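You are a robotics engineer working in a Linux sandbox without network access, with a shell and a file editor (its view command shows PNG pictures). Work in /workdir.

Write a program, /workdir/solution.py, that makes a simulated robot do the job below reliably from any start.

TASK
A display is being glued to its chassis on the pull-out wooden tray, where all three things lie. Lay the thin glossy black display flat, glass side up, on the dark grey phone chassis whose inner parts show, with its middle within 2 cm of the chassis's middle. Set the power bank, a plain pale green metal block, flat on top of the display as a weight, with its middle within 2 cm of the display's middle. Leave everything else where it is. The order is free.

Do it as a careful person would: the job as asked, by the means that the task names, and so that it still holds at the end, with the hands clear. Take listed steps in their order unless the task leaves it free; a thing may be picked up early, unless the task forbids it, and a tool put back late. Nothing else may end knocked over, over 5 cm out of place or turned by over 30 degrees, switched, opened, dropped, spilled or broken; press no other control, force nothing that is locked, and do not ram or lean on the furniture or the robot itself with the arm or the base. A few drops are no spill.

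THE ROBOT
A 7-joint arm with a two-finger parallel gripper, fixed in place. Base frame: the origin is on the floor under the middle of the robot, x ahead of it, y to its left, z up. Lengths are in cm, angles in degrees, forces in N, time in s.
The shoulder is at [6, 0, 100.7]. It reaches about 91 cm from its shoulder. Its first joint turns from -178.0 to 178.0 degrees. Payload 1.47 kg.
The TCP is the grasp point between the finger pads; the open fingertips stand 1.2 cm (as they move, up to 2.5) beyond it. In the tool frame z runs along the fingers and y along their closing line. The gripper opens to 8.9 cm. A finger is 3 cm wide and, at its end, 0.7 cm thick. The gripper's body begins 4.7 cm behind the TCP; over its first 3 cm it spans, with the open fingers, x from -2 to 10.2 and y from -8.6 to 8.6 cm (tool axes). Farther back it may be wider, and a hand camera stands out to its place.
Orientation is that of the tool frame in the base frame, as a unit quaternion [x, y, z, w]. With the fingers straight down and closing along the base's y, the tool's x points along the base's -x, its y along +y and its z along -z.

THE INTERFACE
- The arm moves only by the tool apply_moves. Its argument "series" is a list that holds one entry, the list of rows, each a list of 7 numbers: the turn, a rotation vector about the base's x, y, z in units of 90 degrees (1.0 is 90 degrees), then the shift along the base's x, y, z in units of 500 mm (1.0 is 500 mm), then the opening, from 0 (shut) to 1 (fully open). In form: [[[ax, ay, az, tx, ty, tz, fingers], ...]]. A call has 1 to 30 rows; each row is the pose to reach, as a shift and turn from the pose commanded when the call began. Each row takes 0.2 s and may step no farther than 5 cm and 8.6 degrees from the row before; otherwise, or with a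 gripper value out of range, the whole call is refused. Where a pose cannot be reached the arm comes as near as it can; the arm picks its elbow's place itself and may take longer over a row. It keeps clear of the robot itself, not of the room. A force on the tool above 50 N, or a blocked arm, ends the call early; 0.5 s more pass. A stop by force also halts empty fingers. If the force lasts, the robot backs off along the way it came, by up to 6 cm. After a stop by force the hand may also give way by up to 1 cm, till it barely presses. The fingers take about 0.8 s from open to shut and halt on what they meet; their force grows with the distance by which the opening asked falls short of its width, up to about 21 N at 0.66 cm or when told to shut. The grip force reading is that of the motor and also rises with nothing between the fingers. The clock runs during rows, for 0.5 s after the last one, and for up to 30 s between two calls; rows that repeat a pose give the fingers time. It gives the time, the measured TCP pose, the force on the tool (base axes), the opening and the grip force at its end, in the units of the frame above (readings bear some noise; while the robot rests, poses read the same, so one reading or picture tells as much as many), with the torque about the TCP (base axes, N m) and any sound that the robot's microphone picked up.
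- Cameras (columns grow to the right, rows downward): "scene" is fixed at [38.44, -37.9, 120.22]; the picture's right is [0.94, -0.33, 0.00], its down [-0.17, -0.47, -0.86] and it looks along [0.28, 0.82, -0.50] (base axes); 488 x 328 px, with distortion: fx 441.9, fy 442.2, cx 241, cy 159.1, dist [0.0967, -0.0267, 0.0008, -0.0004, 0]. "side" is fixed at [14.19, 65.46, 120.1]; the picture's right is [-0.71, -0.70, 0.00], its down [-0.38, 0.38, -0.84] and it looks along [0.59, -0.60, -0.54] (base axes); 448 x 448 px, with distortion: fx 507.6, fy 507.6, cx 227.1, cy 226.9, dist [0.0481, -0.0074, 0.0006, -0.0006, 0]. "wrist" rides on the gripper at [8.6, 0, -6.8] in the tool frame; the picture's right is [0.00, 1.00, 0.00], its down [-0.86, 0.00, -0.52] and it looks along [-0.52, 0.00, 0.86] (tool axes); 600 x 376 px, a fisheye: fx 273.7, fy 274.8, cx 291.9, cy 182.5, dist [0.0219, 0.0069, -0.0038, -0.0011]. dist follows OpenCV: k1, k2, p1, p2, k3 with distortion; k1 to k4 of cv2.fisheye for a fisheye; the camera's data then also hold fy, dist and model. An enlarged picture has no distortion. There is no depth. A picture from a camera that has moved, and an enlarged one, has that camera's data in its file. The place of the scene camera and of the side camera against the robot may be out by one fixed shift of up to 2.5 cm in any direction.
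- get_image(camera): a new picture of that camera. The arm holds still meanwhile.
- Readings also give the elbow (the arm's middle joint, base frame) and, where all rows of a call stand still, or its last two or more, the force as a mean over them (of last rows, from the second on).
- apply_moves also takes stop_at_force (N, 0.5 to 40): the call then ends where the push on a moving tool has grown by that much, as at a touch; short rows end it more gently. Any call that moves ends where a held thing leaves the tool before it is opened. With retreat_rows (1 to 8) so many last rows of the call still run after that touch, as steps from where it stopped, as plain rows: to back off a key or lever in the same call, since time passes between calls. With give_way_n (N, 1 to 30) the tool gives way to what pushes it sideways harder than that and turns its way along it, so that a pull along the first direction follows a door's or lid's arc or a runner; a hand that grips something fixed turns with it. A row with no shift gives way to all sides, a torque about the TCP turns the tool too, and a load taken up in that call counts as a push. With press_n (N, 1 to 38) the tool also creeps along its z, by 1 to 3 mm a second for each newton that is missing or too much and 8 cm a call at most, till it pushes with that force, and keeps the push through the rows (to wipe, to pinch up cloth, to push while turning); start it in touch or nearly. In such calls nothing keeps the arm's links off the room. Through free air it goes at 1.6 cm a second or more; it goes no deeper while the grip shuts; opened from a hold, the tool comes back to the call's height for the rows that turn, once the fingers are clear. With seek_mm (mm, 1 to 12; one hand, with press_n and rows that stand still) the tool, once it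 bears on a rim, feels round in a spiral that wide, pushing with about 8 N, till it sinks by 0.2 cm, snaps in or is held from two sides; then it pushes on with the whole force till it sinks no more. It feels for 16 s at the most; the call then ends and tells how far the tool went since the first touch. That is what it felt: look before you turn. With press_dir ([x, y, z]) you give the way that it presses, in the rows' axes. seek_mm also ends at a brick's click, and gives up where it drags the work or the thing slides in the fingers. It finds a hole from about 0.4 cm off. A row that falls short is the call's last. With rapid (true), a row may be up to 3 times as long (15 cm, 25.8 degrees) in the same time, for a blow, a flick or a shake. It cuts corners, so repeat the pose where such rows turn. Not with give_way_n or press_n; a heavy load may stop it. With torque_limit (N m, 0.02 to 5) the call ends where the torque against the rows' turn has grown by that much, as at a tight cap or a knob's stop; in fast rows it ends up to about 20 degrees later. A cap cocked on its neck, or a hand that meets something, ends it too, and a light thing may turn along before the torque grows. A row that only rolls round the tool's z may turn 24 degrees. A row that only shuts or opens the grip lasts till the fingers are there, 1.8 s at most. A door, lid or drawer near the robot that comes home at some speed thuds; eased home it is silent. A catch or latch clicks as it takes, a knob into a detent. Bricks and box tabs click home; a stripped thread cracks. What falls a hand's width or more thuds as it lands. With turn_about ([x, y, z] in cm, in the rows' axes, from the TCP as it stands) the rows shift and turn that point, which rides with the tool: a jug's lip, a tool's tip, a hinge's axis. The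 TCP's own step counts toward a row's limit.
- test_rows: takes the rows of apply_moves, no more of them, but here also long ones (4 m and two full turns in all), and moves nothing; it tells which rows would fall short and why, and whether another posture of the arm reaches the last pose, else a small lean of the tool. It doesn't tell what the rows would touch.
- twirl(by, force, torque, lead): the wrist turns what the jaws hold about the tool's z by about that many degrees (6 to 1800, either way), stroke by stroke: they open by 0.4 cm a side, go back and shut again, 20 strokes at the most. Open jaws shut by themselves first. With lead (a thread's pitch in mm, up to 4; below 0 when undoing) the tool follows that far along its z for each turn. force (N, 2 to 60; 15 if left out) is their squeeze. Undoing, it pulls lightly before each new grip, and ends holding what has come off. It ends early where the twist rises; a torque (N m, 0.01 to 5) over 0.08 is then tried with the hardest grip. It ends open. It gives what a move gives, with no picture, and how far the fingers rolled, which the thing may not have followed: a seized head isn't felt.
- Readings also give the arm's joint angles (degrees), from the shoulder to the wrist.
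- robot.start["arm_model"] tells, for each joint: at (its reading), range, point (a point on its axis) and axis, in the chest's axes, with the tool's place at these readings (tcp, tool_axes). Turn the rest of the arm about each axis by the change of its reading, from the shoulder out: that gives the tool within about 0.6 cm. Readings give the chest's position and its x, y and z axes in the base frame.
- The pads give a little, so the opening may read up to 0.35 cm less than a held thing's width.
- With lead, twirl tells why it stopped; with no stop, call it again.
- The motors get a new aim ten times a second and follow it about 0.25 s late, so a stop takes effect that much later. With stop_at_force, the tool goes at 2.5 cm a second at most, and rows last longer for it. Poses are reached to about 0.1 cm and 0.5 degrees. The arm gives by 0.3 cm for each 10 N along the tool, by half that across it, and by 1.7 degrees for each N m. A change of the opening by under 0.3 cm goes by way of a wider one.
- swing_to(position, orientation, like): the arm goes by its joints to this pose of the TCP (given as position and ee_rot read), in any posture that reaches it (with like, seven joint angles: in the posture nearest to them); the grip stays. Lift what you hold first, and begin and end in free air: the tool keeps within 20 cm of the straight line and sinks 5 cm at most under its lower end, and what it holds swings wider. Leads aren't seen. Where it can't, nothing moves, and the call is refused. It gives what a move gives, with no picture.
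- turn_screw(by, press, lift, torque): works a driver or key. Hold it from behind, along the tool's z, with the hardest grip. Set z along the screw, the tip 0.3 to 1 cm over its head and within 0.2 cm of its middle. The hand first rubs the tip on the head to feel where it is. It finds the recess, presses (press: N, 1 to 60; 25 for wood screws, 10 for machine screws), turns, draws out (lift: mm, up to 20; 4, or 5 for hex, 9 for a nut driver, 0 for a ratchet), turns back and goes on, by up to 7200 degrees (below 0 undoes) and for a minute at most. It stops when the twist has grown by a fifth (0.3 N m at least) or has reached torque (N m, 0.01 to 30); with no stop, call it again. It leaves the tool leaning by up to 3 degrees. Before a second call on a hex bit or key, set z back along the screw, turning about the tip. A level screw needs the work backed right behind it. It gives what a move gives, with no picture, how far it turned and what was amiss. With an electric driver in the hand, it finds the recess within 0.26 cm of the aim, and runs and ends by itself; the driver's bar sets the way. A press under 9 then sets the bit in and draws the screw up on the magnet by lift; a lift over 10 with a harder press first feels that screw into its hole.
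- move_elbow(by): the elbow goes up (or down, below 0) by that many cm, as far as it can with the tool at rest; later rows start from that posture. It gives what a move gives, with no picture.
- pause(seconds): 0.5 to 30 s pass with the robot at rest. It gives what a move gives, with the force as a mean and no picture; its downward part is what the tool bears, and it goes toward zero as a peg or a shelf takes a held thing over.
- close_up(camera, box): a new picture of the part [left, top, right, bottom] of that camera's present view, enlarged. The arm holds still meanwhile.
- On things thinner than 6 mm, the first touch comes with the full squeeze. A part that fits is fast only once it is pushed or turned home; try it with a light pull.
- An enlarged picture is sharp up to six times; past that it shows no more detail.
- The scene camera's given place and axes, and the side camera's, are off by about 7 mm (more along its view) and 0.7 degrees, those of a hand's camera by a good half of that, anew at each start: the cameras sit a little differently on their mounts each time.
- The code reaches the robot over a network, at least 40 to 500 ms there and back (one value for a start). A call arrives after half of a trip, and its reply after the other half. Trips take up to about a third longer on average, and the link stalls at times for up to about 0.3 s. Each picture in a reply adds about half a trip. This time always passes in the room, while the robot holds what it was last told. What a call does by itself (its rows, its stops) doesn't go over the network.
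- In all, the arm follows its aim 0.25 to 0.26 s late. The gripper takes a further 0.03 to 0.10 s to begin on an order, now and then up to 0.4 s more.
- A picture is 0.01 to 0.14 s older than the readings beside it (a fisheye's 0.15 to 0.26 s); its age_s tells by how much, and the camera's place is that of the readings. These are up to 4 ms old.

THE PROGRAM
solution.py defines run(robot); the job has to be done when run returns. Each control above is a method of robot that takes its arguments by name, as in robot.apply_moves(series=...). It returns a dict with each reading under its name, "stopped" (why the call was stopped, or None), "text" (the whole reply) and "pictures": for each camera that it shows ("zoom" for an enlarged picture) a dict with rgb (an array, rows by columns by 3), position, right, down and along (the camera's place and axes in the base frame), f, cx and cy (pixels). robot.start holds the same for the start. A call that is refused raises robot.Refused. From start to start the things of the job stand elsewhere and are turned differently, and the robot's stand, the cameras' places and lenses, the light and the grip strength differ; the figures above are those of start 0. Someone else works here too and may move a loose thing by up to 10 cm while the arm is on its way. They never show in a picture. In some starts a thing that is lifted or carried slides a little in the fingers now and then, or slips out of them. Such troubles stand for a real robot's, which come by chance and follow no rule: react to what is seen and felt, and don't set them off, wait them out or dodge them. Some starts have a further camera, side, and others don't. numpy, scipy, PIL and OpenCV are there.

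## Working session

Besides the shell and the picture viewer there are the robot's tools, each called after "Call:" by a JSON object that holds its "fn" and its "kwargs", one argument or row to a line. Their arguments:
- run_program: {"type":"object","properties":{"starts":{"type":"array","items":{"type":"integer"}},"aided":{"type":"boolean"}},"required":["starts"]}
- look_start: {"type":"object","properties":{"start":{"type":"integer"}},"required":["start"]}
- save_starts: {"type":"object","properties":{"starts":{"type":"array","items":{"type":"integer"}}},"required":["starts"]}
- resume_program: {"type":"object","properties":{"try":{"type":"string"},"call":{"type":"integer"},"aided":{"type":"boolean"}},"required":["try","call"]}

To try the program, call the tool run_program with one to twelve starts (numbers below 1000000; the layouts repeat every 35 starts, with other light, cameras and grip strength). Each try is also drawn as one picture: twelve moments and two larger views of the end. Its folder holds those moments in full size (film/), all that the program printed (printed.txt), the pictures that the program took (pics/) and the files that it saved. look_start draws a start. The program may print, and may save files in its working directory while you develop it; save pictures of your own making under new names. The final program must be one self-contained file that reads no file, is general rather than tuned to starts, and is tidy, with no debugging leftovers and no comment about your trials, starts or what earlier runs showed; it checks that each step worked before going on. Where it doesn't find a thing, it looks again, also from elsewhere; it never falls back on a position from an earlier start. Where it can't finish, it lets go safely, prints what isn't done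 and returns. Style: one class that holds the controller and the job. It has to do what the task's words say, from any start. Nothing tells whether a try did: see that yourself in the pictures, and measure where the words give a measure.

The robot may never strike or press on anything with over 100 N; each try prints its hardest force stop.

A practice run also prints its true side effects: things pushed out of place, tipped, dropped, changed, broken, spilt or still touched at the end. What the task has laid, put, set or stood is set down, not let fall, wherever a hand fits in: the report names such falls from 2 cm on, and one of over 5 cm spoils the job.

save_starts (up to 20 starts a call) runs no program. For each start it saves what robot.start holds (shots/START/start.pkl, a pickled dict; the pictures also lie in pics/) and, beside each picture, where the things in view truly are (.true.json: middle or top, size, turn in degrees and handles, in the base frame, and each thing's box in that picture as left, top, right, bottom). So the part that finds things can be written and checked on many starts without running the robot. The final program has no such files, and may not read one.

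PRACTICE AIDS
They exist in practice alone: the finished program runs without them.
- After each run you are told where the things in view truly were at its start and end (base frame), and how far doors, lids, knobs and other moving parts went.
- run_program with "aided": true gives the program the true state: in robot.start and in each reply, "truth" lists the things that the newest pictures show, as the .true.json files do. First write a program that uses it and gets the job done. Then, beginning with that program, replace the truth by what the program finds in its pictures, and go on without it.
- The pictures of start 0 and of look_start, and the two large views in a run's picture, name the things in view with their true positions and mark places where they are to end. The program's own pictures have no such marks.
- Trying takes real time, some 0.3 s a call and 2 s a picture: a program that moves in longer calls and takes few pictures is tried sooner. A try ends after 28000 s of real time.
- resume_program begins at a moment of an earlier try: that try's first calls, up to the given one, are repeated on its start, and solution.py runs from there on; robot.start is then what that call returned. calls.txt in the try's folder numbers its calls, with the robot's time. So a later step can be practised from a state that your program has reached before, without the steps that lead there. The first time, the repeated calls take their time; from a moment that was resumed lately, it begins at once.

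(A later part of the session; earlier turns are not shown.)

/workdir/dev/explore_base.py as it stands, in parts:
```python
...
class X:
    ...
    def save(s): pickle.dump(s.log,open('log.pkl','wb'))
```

Call:
{"fn": "run_program", "kwargs": {
  "starts": [1083,1116,1132,1178,1204,1247,1292,1295,1347,1371]
}}

```text
start 1083: the program ran to its end; ended at 111 s after 50 calls; force stops 0; side effects: none; picture: runs/034_start1083/film.png
truly, at the start (base frame, cm): old display middle [42.0, 56.6, 67.1], turned -45.0 degrees; dark phone chassis middle [42.3, 41.5, 67.3], turned -128.0 degrees; power bank middle [72.4, 15.3, 67.5], turned -45.0 degrees; rubber band middle [56.1, 39.0, 67.1]; flex connector middle [58.6, 55.6, 78.1], turned 35.0 degrees; scrap antenna bezel middle [53.8, 64.9, 78.7], turned -162.0 degrees
truly, at the end (base frame, cm): old display middle [42.5, 42.0, 67.8], turned 52.0 degrees; dark phone chassis middle [42.3, 41.5, 67.3], turned -128.0 degrees; power bank middle [42.7, 42.5, 68.5], turned 52.0 degrees; stickered sliding door middle [72.1, 36.0, 88.0], slid to 0.0 (shut 27.0, open 0.0); inner sliding door middle [72.9, 37.4, 88.0], slid to 0.0 (shut 36.0, open 0.0); rubber band middle [56.1, 39.0, 67.1]; metal bracket middle [59.5, 36.5, 67.1], turned -100.0 degrees; small parts bag middle [61.0, 41.2, 67.3]; flex connector middle [58.6, 55.6, 78.1], turned 35.0 degrees; display backing plate middle [66.5, 36.2, 67.0], turned -15.0 degrees; pull-out tray middle [63.1, 43.0, 66.3], slid to 20.0 (shut 0.0, open 20.0); new display middle [59.8, 47.6, 67.1], turned -52.0 degrees; yellow cleaning cloth middle [62.3, 49.7, 67.9]; clear box lid middle [76.6, 32.7, 70.6], turned -76.0 degrees; camera module middle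 [73.8, 33.4, 67.6], turned -45.0 degrees; red opening pick middle [60.2, 60.9, 78.0], turned -8.0 degrees
truly, parts that move: stickered sliding door slides from 270 (shut) to 0 (open) mm: 0 at the start, 0 to 0 on the way, 0 at the end; inner sliding door slides from 360 (shut) to 0 (open) mm: 0 at the start, 0 to 0 on the way, 0 at the end; pull-out tray slides from 0 (shut) to 200 (open) mm: 200 at the start, 200 to 200 on the way, 200 at the end; switch board rocker turns from -9 (shut) to 9 (open) degrees: -9 at the start, -9 to -9 on the way, -9 at the end; grey wicket flap turns from 0 (shut) to 88 (open) degrees: 0 at the start, 0 to 0 on the way, 0 at the end
Done: the display lies on the chassis, with the power bank on top.

start 1116: the program ran to its end; ended at 115 s after 51 calls; force stops 0; side effects: none; picture: runs/034_start1116/film.png
truly, at the start (base frame, cm): old display middle [46.9, 50.8, 67.1], turned -45.0 degrees; dark phone chassis middle [54.6, 38.8, 67.3], turned 39.0 degrees; power bank middle [75.6, 17.1, 67.5], turned -45.0 degrees
truly, at the end (base frame, cm): old display middle [54.6, 38.6, 67.8], turned 39.0 degrees; dark phone chassis middle [54.6, 38.8, 67.3], turned 39.0 degrees; power bank middle [54.7, 38.7, 68.5], turned 39.0 degrees; stickered sliding door middle [79.2, 36.0, 88.0], slid to 0.0 (shut 27.0, open 0.0); inner sliding door middle [79.9, 37.4, 88.0], slid to 0.0 (shut 36.0, open 0.0); rubber band middle [63.2, 39.0, 67.1]; metal bracket middle [66.6, 36.5, 67.1], turned -100.0 degrees; small parts bag middle [68.0, 41.2, 67.3]; flex connector middle [65.7, 55.6, 78.1], turned 35.0 degrees; display backing plate middle [73.6, 36.2, 67.0], turned -15.0 degrees; pull-out tray middle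 [70.2, 43.0, 66.3], slid to 20.0 (shut 0.0, open 20.0); new display middle [66.8, 47.6, 67.1], turned -52.0 degrees; yellow cleaning cloth middle [69.3, 49.7, 67.9]; clear box lid middle [83.6, 32.7, 70.6], turned -76.0 degrees; red opening pick middle [67.3, 60.9, 78.0], turned -8.0 degrees; clear parts box middle [83.6, 32.7, 68.7], turned -76.0 degrees
truly, parts that move: stickered sliding door slides from 270 (shut) to 0 (open) mm: 0 at the start, 0 to 0 on the way, 0 at the end; inner sliding door slides from 360 (shut) to 0 (open) mm: 0 at the start, 0 to 0 on the way, 0 at the end; pull-out tray slides from 0 (shut) to 200 (open) mm: 200 at the start, 200 to 200 on the way, 200 at the end; switch board rocker turns from -9 (shut) to 9 (open) degrees: -9 at the start, -9 to -9 on the way, -9 at the end
Done: the display lies on the chassis, with the power bank on top.

start 1132: the program ran to its end; ended at 137 s after 63 calls; force stops 0; side effects: none; picture: runs/034_start1132/film.png
truly, at the start (base frame, cm): old display middle [54.1, 48.4, 67.1], turned -45.0 degrees; dark phone chassis middle [60.8, 31.1, 67.3], turned 45.0 degrees; power bank middle [80.9, 16.0, 67.5], turned -45.0 degrees
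truly, at the end (base frame, cm): old display middle [60.7, 31.0, 67.8], turned 45.0 degrees; dark phone chassis middle [60.8, 31.1, 67.3], turned 45.0 degrees; power bank middle [60.5, 31.1, 68.5], turned 46.0 degrees; stickered sliding door middle [82.7, 32.4, 88.0], slid to 0.0 (shut 27.0, open 0.0); inner sliding door middle [83.5, 33.9, 88.0], slid to 0.0 (shut 36.0, open 0.0); rubber band middle [66.7, 35.4, 67.1]; metal bracket middle [70.1, 32.9, 67.1], turned -100.0 degrees; small parts bag middle [71.5, 37.6, 67.3]; flex connector middle [69.2, 52.1, 78.1], turned 35.0 degrees; display backing plate middle [77.2, 32.6, 67.0], turned -15.0 degrees; pull-out tray middle [73.7, 39.4, 66.3], slid to 20.0 (shut 0.0, open 20.0); new display middle [70.4, 44.1, 67.1], turned -52.0 degrees; yellow cleaning cloth middle [72.9, 46.1, 67.9]; clear box lid middle [87.2, 29.1, 70.6], turned -76.0 degrees; camera module middle [84.4, 29.9, 67.6], turned -45.0 degrees; camera module middle [85.6, 27.1, 67.6], turned -15.0 degrees
truly, parts that move: stickered sliding door slides from 270 (shut) to 0 (open) mm: 0 at the start, 0 to 0 on the way, 0 at the end; inner sliding door slides from 360 (shut) to 0 (open) mm: 0 at the start, 0 to 0 on the way, 0 at the end; pull-out tray slides from 0 (shut) to 200 (open) mm: 200 at the start, 200 to 200 on the way, 200 at the end
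Trouble: the power bank slipped out of the fingers.
Done: the display lies on the chassis, with the power bank on top.

start 1178: the program ran to its end; ended at 116 s after 54 calls; force stops 0; side effects: none; picture: runs/034_start1178/film.png
truly, at the start (base frame, cm): old display middle [36.5, 42.8, 67.1], turned -45.0 degrees; dark phone chassis middle [48.3, 29.1, 67.3], turned 38.0 degrees; power bank middle [72.2, 7.0, 67.5], turned -45.0 degrees; stickered sliding door middle [72.1, 28.9, 88.0], slid to 0.0 (shut 27.0, open 0.0); inner sliding door middle [72.9, 30.3, 88.0], slid to 0.0 (shut 36.0, open 0.0); metal bracket middle [59.5, 29.4, 67.1], turned -100.0 degrees; rubber band middle [56.1, 31.9, 67.1]; display backing plate middle [66.6, 29.1, 67.0], turned -15.0 degrees; small parts bag middle [61.0, 34.2, 67.3]; camera module middle [75.0, 23.5, 67.6], turned -15.0 degrees; clear box lid middle [76.6, 25.6, 70.6], turned -76.0 degrees; camera module middle [73.8, 26.3, 67.6], turned -45.0 degrees; pull-out tray middle [63.1, 35.9, 66.3], slid to 20.0 (shut 0.0, open 20.0); clear parts box middle [76.6, 25.6, 68.7], turned -76.0 degrees; new display middle [59.8, 40.6, 67.1], turned -52.0 degrees; packing tape roll middle [83.2, 18.9, 69.2], turned -55.0 degrees
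truly, at the end (base frame, cm): old display middle [48.4, 29.1, 67.8], turned 39.0 degrees; dark phone chassis middle [48.3, 29.1, 67.3], turned 38.0 degrees; power bank middle [48.4, 29.3, 68.5], turned 39.0 degrees; stickered sliding door middle [72.1, 28.9, 88.0], slid to 0.0 (shut 27.0, open 0.0); inner sliding door middle [72.9, 30.3, 88.0], slid to 0.0 (shut 36.0, open 0.0); rubber band middle [56.1, 31.9, 67.1]; metal bracket middle [59.5, 29.4, 67.1], turned -100.0 degrees; small parts bag middle [61.0, 34.2, 67.3]; flex connector middle [58.6, 48.6, 78.1], turned 35.0 degrees; display backing plate middle [66.6, 29.1, 67.0], turned -15.0 degrees; pull-out tray middle [63.1, 35.9, 66.3], slid to 20.0 (shut 0.0, open 20.0); new display middle [59.8, 40.6, 67.1], turned -52.0 degrees; yellow cleaning cloth middle [62.3, 42.6, 67.9]; clear box lid middle [76.6, 25.6, 70.6], turned -76.0 degrees; camera module middle [73.8, 26.3, 67.6], turned -45.0 degrees; red opening pick middle [60.2, 53.8, 78.0], turned -8.0 degrees
truly, parts that move: stickered sliding door slides from 270 (shut) to 0 (open) mm: 0 at the start, 0 to 0 on the way, 0 at the end; inner sliding door slides from 360 (shut) to 0 (open) mm: 0 at the start, 0 to 0 on the way, 0 at the end; pull-out tray slides from 0 (shut) to 200 (open) mm: 200 at the start, 200 to 200 on the way, 200 at the end; switch board rocker turns from -9 (shut) to 9 (open) degrees: -9 at the start, -9 to -9 on the way, -9 at the end; grey wicket flap turns from 0 (shut) to 88 (open) degrees: 0 at the start, 0 to 0 on the way, 0 at the end
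Done: the display lies on the chassis, with the power bank on top.

start 1204: the program ran to its end; ended at 127 s after 57 calls; force stops 0; side effects: none; picture: runs/034_start1204/film.png
truly, at the start (base frame, cm): old display middle [52.4, 46.7, 67.1], turned -45.0 degrees; dark phone chassis middle [50.2, 27.6, 67.3], turned 45.0 degrees; power bank middle [74.2, 9.0, 67.5], turned -45.0 degrees; switch board rocker middle [36.0, 68.4, 71.5], turned to -9.0 degrees (shut -9.0, open 9.0); keypad phone middle [38.0, 73.4, 78.7], turned -41.0 degrees; purple charger middle [36.6, 67.7, 66.5], turned 111.0 degrees; scrap antenna bezel middle [53.8, 57.8, 78.7], turned -162.0 degrees; silver phone chassis middle [45.5, 70.1, 80.2], turned -44.0 degrees; cracked phone middle [45.6, 69.8, 78.7], turned -45.0 degrees; teal phone chassis middle [46.3, 70.0, 79.5], turned -47.0 degrees; flex connector middle [58.6, 48.6, 78.1], turned 35.0 degrees
truly, at the end (base frame, cm): old display middle [50.1, 27.6, 67.8], turned 45.0 degrees; dark phone chassis middle [50.2, 27.6, 67.3], turned 45.0 degrees; power bank middle [50.1, 27.7, 68.5], turned 45.0 degrees; stickered sliding door middle [72.1, 28.9, 88.0], slid to 0.0 (shut 27.0, open 0.0); inner sliding door middle [72.9, 30.3, 88.0], slid to 0.0 (shut 36.0, open 0.0); rubber band middle [56.1, 31.9, 67.1]; metal bracket middle [59.5, 29.4, 67.1], turned -100.0 degrees; small parts bag middle [60.8, 34.1, 67.3]; flex connector middle [58.6, 48.6, 78.1], turned 35.0 degrees; display backing plate middle [66.6, 29.1, 67.0], turned -15.0 degrees; pull-out tray middle [63.1, 35.9, 66.3], slid to 20.0 (shut 0.0, open 20.0); new display middle [59.8, 40.6, 67.1], turned -52.0 degrees; yellow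 cleaning cloth middle [62.3, 42.6, 67.9]; clear box lid middle [76.6, 25.6, 70.6], turned -76.0 degrees; camera module middle [73.8, 26.3, 67.6], turned -45.0 degrees; red opening pick middle [60.2, 53.8, 78.0], turned -8.0 degrees
truly, parts that move: switch board rocker turns from -9 (shut) to 9 (open) degrees: -9 at the start, -9 to -9 on the way, -9 at the end; stickered sliding door slides from 270 (shut) to 0 (open) mm: 0 at the start, 0 to 0 on the way, 0 at the end; pull-out tray slides from 0 (shut) to 200 (open) mm: 200 at the start, 200 to 200 on the way, 200 at the end; inner sliding door slides from 360 (shut) to 0 (open) mm: 0 at the start, 0 to 0 on the way, 0 at the end; grey wicket flap turns from 0 (shut) to 88 (open) degrees: 0 at the start, 0 to 0 on the way, 0 at the end
Done: the display lies on the chassis, with the power bank on top.

start 1247: the program ran to its end; ended at 105 s after 49 calls; force stops 0; side effects: none; picture: runs/034_start1247/film.png
truly, at the start (base frame, cm): old display middle [52.2, 51.7, 67.1], turned -45.0 degrees; dark phone chassis middle [60.8, 31.1, 67.3], turned 45.0 degrees; power bank middle [79.8, 18.1, 67.5], turned -45.0 degrees
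truly, at the end (base frame, cm): old display middle [61.1, 31.2, 67.8], turned 46.0 degrees; dark phone chassis middle [60.8, 31.1, 67.3], turned 45.0 degrees; power bank middle [61.6, 31.6, 68.5], turned 46.0 degrees; stickered sliding door middle [82.7, 32.4, 88.0], slid to 0.0 (shut 27.0, open 0.0); inner sliding door middle [83.5, 33.9, 88.0], slid to 0.0 (shut 36.0, open 0.0); rubber band middle [66.7, 35.4, 67.1]; metal bracket middle [70.1, 32.9, 67.1], turned -100.0 degrees; small parts bag middle [71.4, 37.6, 67.3]; flex connector middle [69.2, 52.1, 78.1], turned 35.0 degrees; display backing plate middle [77.2, 32.6, 67.0], turned -15.0 degrees; pull-out tray middle [73.7, 39.4, 66.3], slid to 20.0 (shut 0.0, open 20.0); new display middle [70.4, 44.1, 67.1], turned -52.0 degrees; yellow cleaning cloth middle [72.9, 46.1, 67.9]; clear box lid middle [87.2, 29.1, 70.6], turned -76.0 degrees; camera module middle [84.4, 29.9, 67.6], turned -45.0 degrees; camera module middle [85.6, 27.1, 67.6], turned -15.0 degrees
truly, parts that move: stickered sliding door slides from 270 (shut) to 0 (open) mm: 0 at the start, 0 to 0 on the way, 0 at the end; inner sliding door slides from 360 (shut) to 0 (open) mm: 0 at the start, 0 to 0 on the way, 0 at the end; pull-out tray slides from 0 (shut) to 200 (open) mm: 200 at the start, 200 to 200 on the way, 200 at the end; switch board rocker turns from -9 (shut) to 9 (open) degrees: -9 at the start, -9 to -9 on the way, -9 at the end
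Done: the display lies on the chassis, with the power bank on top.

start 1292: the program ran to its end; ended at 111 s after 52 calls; force stops 0; side effects: none; picture: runs/034_start1292/film.png
truly, at the start (base frame, cm): old display middle [38.0, 47.4, 67.1], turned -45.0 degrees; dark phone chassis middle [46.7, 31.1, 67.3], turned 45.0 degrees; power bank middle [63.1, 18.2, 67.5], turned -45.0 degrees
truly, at the end (base frame, cm): old display middle [46.7, 31.2, 67.8], turned 45.0 degrees; dark phone chassis middle [46.7, 31.1, 67.3], turned 45.0 degrees; power bank middle [46.8, 31.2, 68.5], turned 45.0 degrees; stickered sliding door middle [68.6, 32.4, 88.0], slid to 0.0 (shut 27.0, open 0.0); inner sliding door middle [69.3, 33.8, 88.0], slid to 0.0 (shut 36.0, open 0.0); rubber band middle [52.6, 35.4, 67.1]; metal bracket middle [56.0, 32.9, 67.1], turned -100.0 degrees; small parts bag middle [57.4, 37.7, 67.3]; flex connector middle [55.1, 52.1, 78.1], turned 35.0 degrees; display backing plate middle [63.0, 32.6, 67.0], turned -15.0 degrees; pull-out tray middle [59.6, 39.4, 66.3], slid to 20.0 (shut 0.0, open 20.0); new display middle [56.2, 44.1, 67.1], turned -52.0 degrees; yellow cleaning cloth middle [58.7, 46.1, 67.9]; clear box lid middle [73.0, 29.1, 70.6], turned -76.0 degrees; camera module middle [70.3, 29.9, 67.6], turned -45.0 degrees; camera module middle [71.5, 27.1, 67.6], turned -15.0 degrees
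truly, parts that move: stickered sliding door slides from 270 (shut) to 0 (open) mm: 0 at the start, 0 to 0 on the way, 0 at the end; inner sliding door slides from 360 (shut) to 0 (open) mm: 0 at the start, 0 to 0 on the way, 0 at the end; pull-out tray slides from 0 (shut) to 200 (open) mm: 200 at the start, 199.9 to 200 on the way, 200 at the end
Done: the display lies on the chassis, with the power bank on top.

start 1295: the program ran to its end; ended at 216 s after 98 calls; force stops 0; side effects: none; picture: runs/034_start1295/film.png
truly, at the start (base frame, cm): old display middle [59.1, 46.1, 67.1], turned -45.0 degrees; dark phone chassis middle [54.8, 29.9, 67.3], turned 48.0 degrees; power bank middle [81.0, 7.0, 67.5], turned -45.0 degrees; stickered sliding door middle [79.2, 28.9, 88.0], slid to 0.0 (shut 27.0, open 0.0); metal bracket middle [66.6, 29.4, 67.1], turned -100.0 degrees; rubber band middle [63.2, 31.9, 67.1]; inner sliding door middle [79.9, 30.3, 88.0], slid to 0.0 (shut 36.0, open 0.0); display backing plate middle [73.6, 29.1, 67.0], turned -15.0 degrees; small parts bag middle [68.1, 34.2, 67.3]; camera module middle [82.1, 23.6, 67.6], turned -15.0 degrees; camera module middle [80.9, 26.3, 67.6], turned -45.0 degrees; clear box lid middle [83.6, 25.6, 70.6], turned -76.0 degrees; pull-out tray middle [70.2, 35.9, 66.3], slid to 20.0 (shut 0.0, open 20.0); clear parts box middle [83.6, 25.6, 68.7], turned -76.0 degrees
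truly, at the end (base frame, cm): old display middle [58.2, 25.9, 67.8], turned 49.0 degrees; dark phone chassis middle [58.0, 25.6, 67.3], turned 48.0 degrees; power bank middle [58.2, 26.0, 68.5], turned 49.0 degrees; stickered sliding door middle [79.2, 28.9, 88.0], slid to 0.0 (shut 27.0, open 0.0); inner sliding door middle [79.9, 30.3, 88.0], slid to 0.0 (shut 36.0, open 0.0); rubber band middle [63.2, 31.9, 67.1]; metal bracket middle [66.6, 29.4, 67.1], turned -100.0 degrees; small parts bag middle [67.8, 34.0, 67.3]; flex connector middle [65.7, 48.6, 78.1], turned 35.0 degrees; display backing plate middle [73.6, 29.1, 67.0], turned -15.0 degrees; pull-out tray middle [70.2, 35.9, 66.3], slid to 20.0 (shut 0.0, open 20.0); new display middle [66.9, 40.6, 67.1], turned -52.0 degrees; yellow cleaning cloth middle [69.3, 42.6, 67.9]; clear box lid middle [83.6, 25.6, 70.6], turned -76.0 degrees; camera module middle [80.9, 26.3, 67.6], turned -45.0 degrees; camera module middle [82.1, 23.6, 67.6], turned -15.0 degrees
truly, parts that move: stickered sliding door slides from 270 (shut) to 0 (open) mm: 0 at the start, 0 to 0 on the way, 0 at the end; inner sliding door slides from 360 (shut) to 0 (open) mm: 0 at the start, 0 to 0 on the way, 0 at the end; pull-out tray slides from 0 (shut) to 200 (open) mm: 200 at the start, 199.9 to 200 on the way, 200 at the end; switch board rocker turns from -9 (shut) to 9 (open) degrees: -9 at the start, -9 to -9 on the way, -9 at the end; grey wicket flap turns from 0 (shut) to 88 (open) degrees: 0 at the start, 0 to 0 on the way, 0 at the end
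Trouble: the display slipped out of the fingers.
Trouble: the display slipped out of the fingers.
Trouble: the display slipped out of the fingers.
Done: the display lies on the chassis, with the power bank on top.

start 1347: the program ran to its end; ended at 139 s after 64 calls; force stops 0; side effects: none; picture: runs/034_start1347/film.png
truly, at the start (base frame, cm): old display middle [41.7, 41.5, 67.1], turned -45.0 degrees; dark phone chassis middle [50.2, 27.6, 67.3], turned 45.0 degrees; power bank middle [67.6, 12.8, 67.5], turned -45.0 degrees; flex connector middle [58.6, 48.6, 78.1], turned 35.0 degrees; stickered sliding door middle [72.1, 28.9, 88.0], slid to 0.0 (shut 27.0, open 0.0); rubber band middle [56.1, 31.9, 67.1]; inner sliding door middle [72.9, 30.3, 88.0], slid to 0.0 (shut 36.0, open 0.0); scrap antenna bezel middle [53.8, 57.8, 78.7], turned -162.0 degrees; red opening pick middle [60.2, 53.8, 78.0], turned -8.0 degrees; metal bracket middle [59.5, 29.4, 67.1], turned -100.0 degrees; small parts bag middle [61.0, 34.2, 67.3]; new display middle [59.8, 40.6, 67.1], turned -52.0 degrees; speaker module middle [59.3, 58.0, 78.7], turned 2.0 degrees; yellow cleaning cloth middle [62.3, 42.6, 67.9]; phone case middle [56.7, 60.0, 78.2], turned -55.0 degrees; pull-out tray middle [63.1, 35.9, 66.3], slid to 20.0 (shut 0.0, open 20.0)
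truly, at the end (base frame, cm): old display middle [50.0, 27.5, 67.8], turned 45.0 degrees; dark phone chassis middle [50.2, 27.6, 67.3], turned 45.0 degrees; power bank middle [50.1, 27.6, 68.5], turned 45.0 degrees; stickered sliding door middle [72.1, 28.9, 88.0], slid to 0.0 (shut 27.0, open 0.0); inner sliding door middle [72.9, 30.3, 88.0], slid to 0.0 (shut 36.0, open 0.0); rubber band middle [56.1, 31.9, 67.1]; metal bracket middle [59.5, 29.4, 67.1], turned -100.0 degrees; small parts bag middle [61.0, 34.2, 67.3]; flex connector middle [58.6, 48.6, 78.1], turned 35.0 degrees; display backing plate middle [66.6, 29.1, 67.0], turned -15.0 degrees; pull-out tray middle [63.1, 35.9, 66.3], slid to 20.0 (shut 0.0, open 20.0); new display middle [59.8, 40.6, 67.1], turned -52.0 degrees; yellow cleaning cloth middle [62.3, 42.6, 67.9]; clear box lid middle [76.6, 25.6, 70.6], turned -76.0 degrees; camera module middle [73.8, 26.3, 67.6], turned -45.0 degrees; camera module middle [75.0, 23.5, 67.6], turned -15.0 degrees
truly, parts that move: stickered sliding door slides from 270 (shut) to 0 (open) mm: 0 at the start, 0 to 0 on the way, 0 at the end; inner sliding door slides from 360 (shut) to 0 (open) mm: 0 at the start, 0 to 0 on the way, 0 at the end; pull-out tray slides from 0 (shut) to 200 (open) mm: 200 at the start, 200 to 200 on the way, 200 at the end
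Trouble: the display slipped out of the fingers.
Done: the display lies on the chassis, with the power bank on top.

start 1371: the program ran to its end; ended at 132 s after 57 calls; force stops 0; side effects: none; picture: runs/034_start1371/film.png
truly, at the start (base frame, cm): old display middle [43.1, 53.5, 67.1], turned -45.0 degrees; dark phone chassis middle [53.7, 31.1, 67.3], turned 45.0 degrees; power bank middle [78.6, 11.6, 67.5], turned -45.0 degrees; stickered sliding door middle [75.6, 32.4, 88.0], slid to 0.0 (shut 27.0, open 0.0)
truly, at the end (base frame, cm): old display middle [53.5, 31.2, 67.8], turned 45.0 degrees; dark phone chassis middle [53.7, 31.1, 67.3], turned 45.0 degrees; power bank middle [53.6, 31.1, 68.5], turned 45.0 degrees; stickered sliding door middle [75.6, 32.4, 88.0], slid to 0.0 (shut 27.0, open 0.0); inner sliding door middle [76.4, 33.9, 88.0], slid to 0.0 (shut 36.0, open 0.0); rubber band middle [59.6, 35.4, 67.1]; metal bracket middle [63.1, 32.9, 67.1], turned -100.0 degrees; small parts bag middle [64.4, 37.6, 67.3]; flex connector middle [62.2, 52.1, 78.1], turned 35.0 degrees; display backing plate middle [70.1, 32.6, 67.0], turned -15.0 degrees; pull-out tray middle [66.6, 39.4, 66.3], slid to 20.0 (shut 0.0, open 20.0); new display middle [63.3, 44.1, 67.1], turned -52.0 degrees; yellow cleaning cloth middle [65.8, 46.1, 67.9]; clear box lid middle [80.1, 29.1, 70.6], turned -76.0 degrees; camera module middle [77.3, 29.9, 67.6], turned -45.0 degrees; camera module middle [78.5, 27.1, 67.6], turned -15.0 degrees
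truly, parts that move: stickered sliding door slides from 270 (shut) to 0 (open) mm: 0 at the start, 0 to 0 on the way, 0 at the end; inner sliding door slides from 360 (shut) to 0 (open) mm: 0 at the start, 0 to 0 on the way, 0 at the end; pull-out tray slides from 0 (shut) to 200 (open) mm: 200 at the start, 200 to 200 on the way, 200 at the end; switch board rocker turns from -9 (shut) to 9 (open) degrees: -9 at the start, -9 to -9 on the way, -9 at the end
Done: the display lies on the chassis, with the power bank on top.
```

View /workdir/runs/034_start1295/film.png

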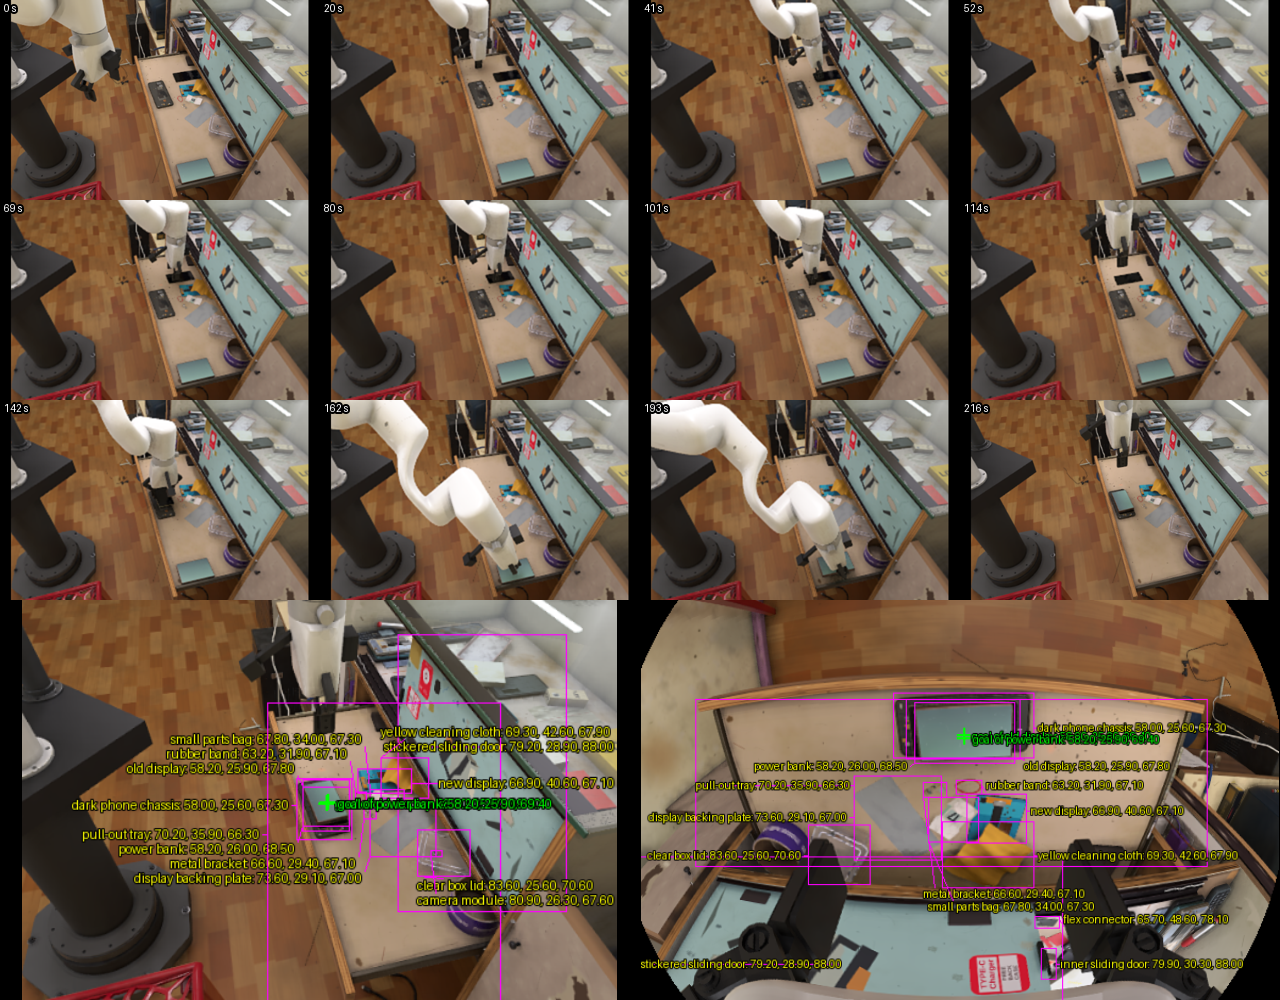

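```bash
cd /workdir/runs/034_start1295 && python - <<'EOF'
from PIL import Image, ImageDraw
import glob
F=sorted(glob.glob('pics/*_wrist.png'))[:16]; print([f[5:8] for f in F])
W=Image.new('RGB',(1400,880))
for i,f in enumerate(F):
    im=Image.open(f).resize((350,220)); ImageDraw.Draw(im).text((4,4),f[5:8],fill=(0,255,0)); W.paste(im,((i%4)*350,(i//4)*220))
W.save('/workdir/dev/v.png')
EOF
```

```text
['000', '001', '006', '008', '012', '014', '017', '020', '023', '036', '039', '041', '053', '056', '059', '071']
```

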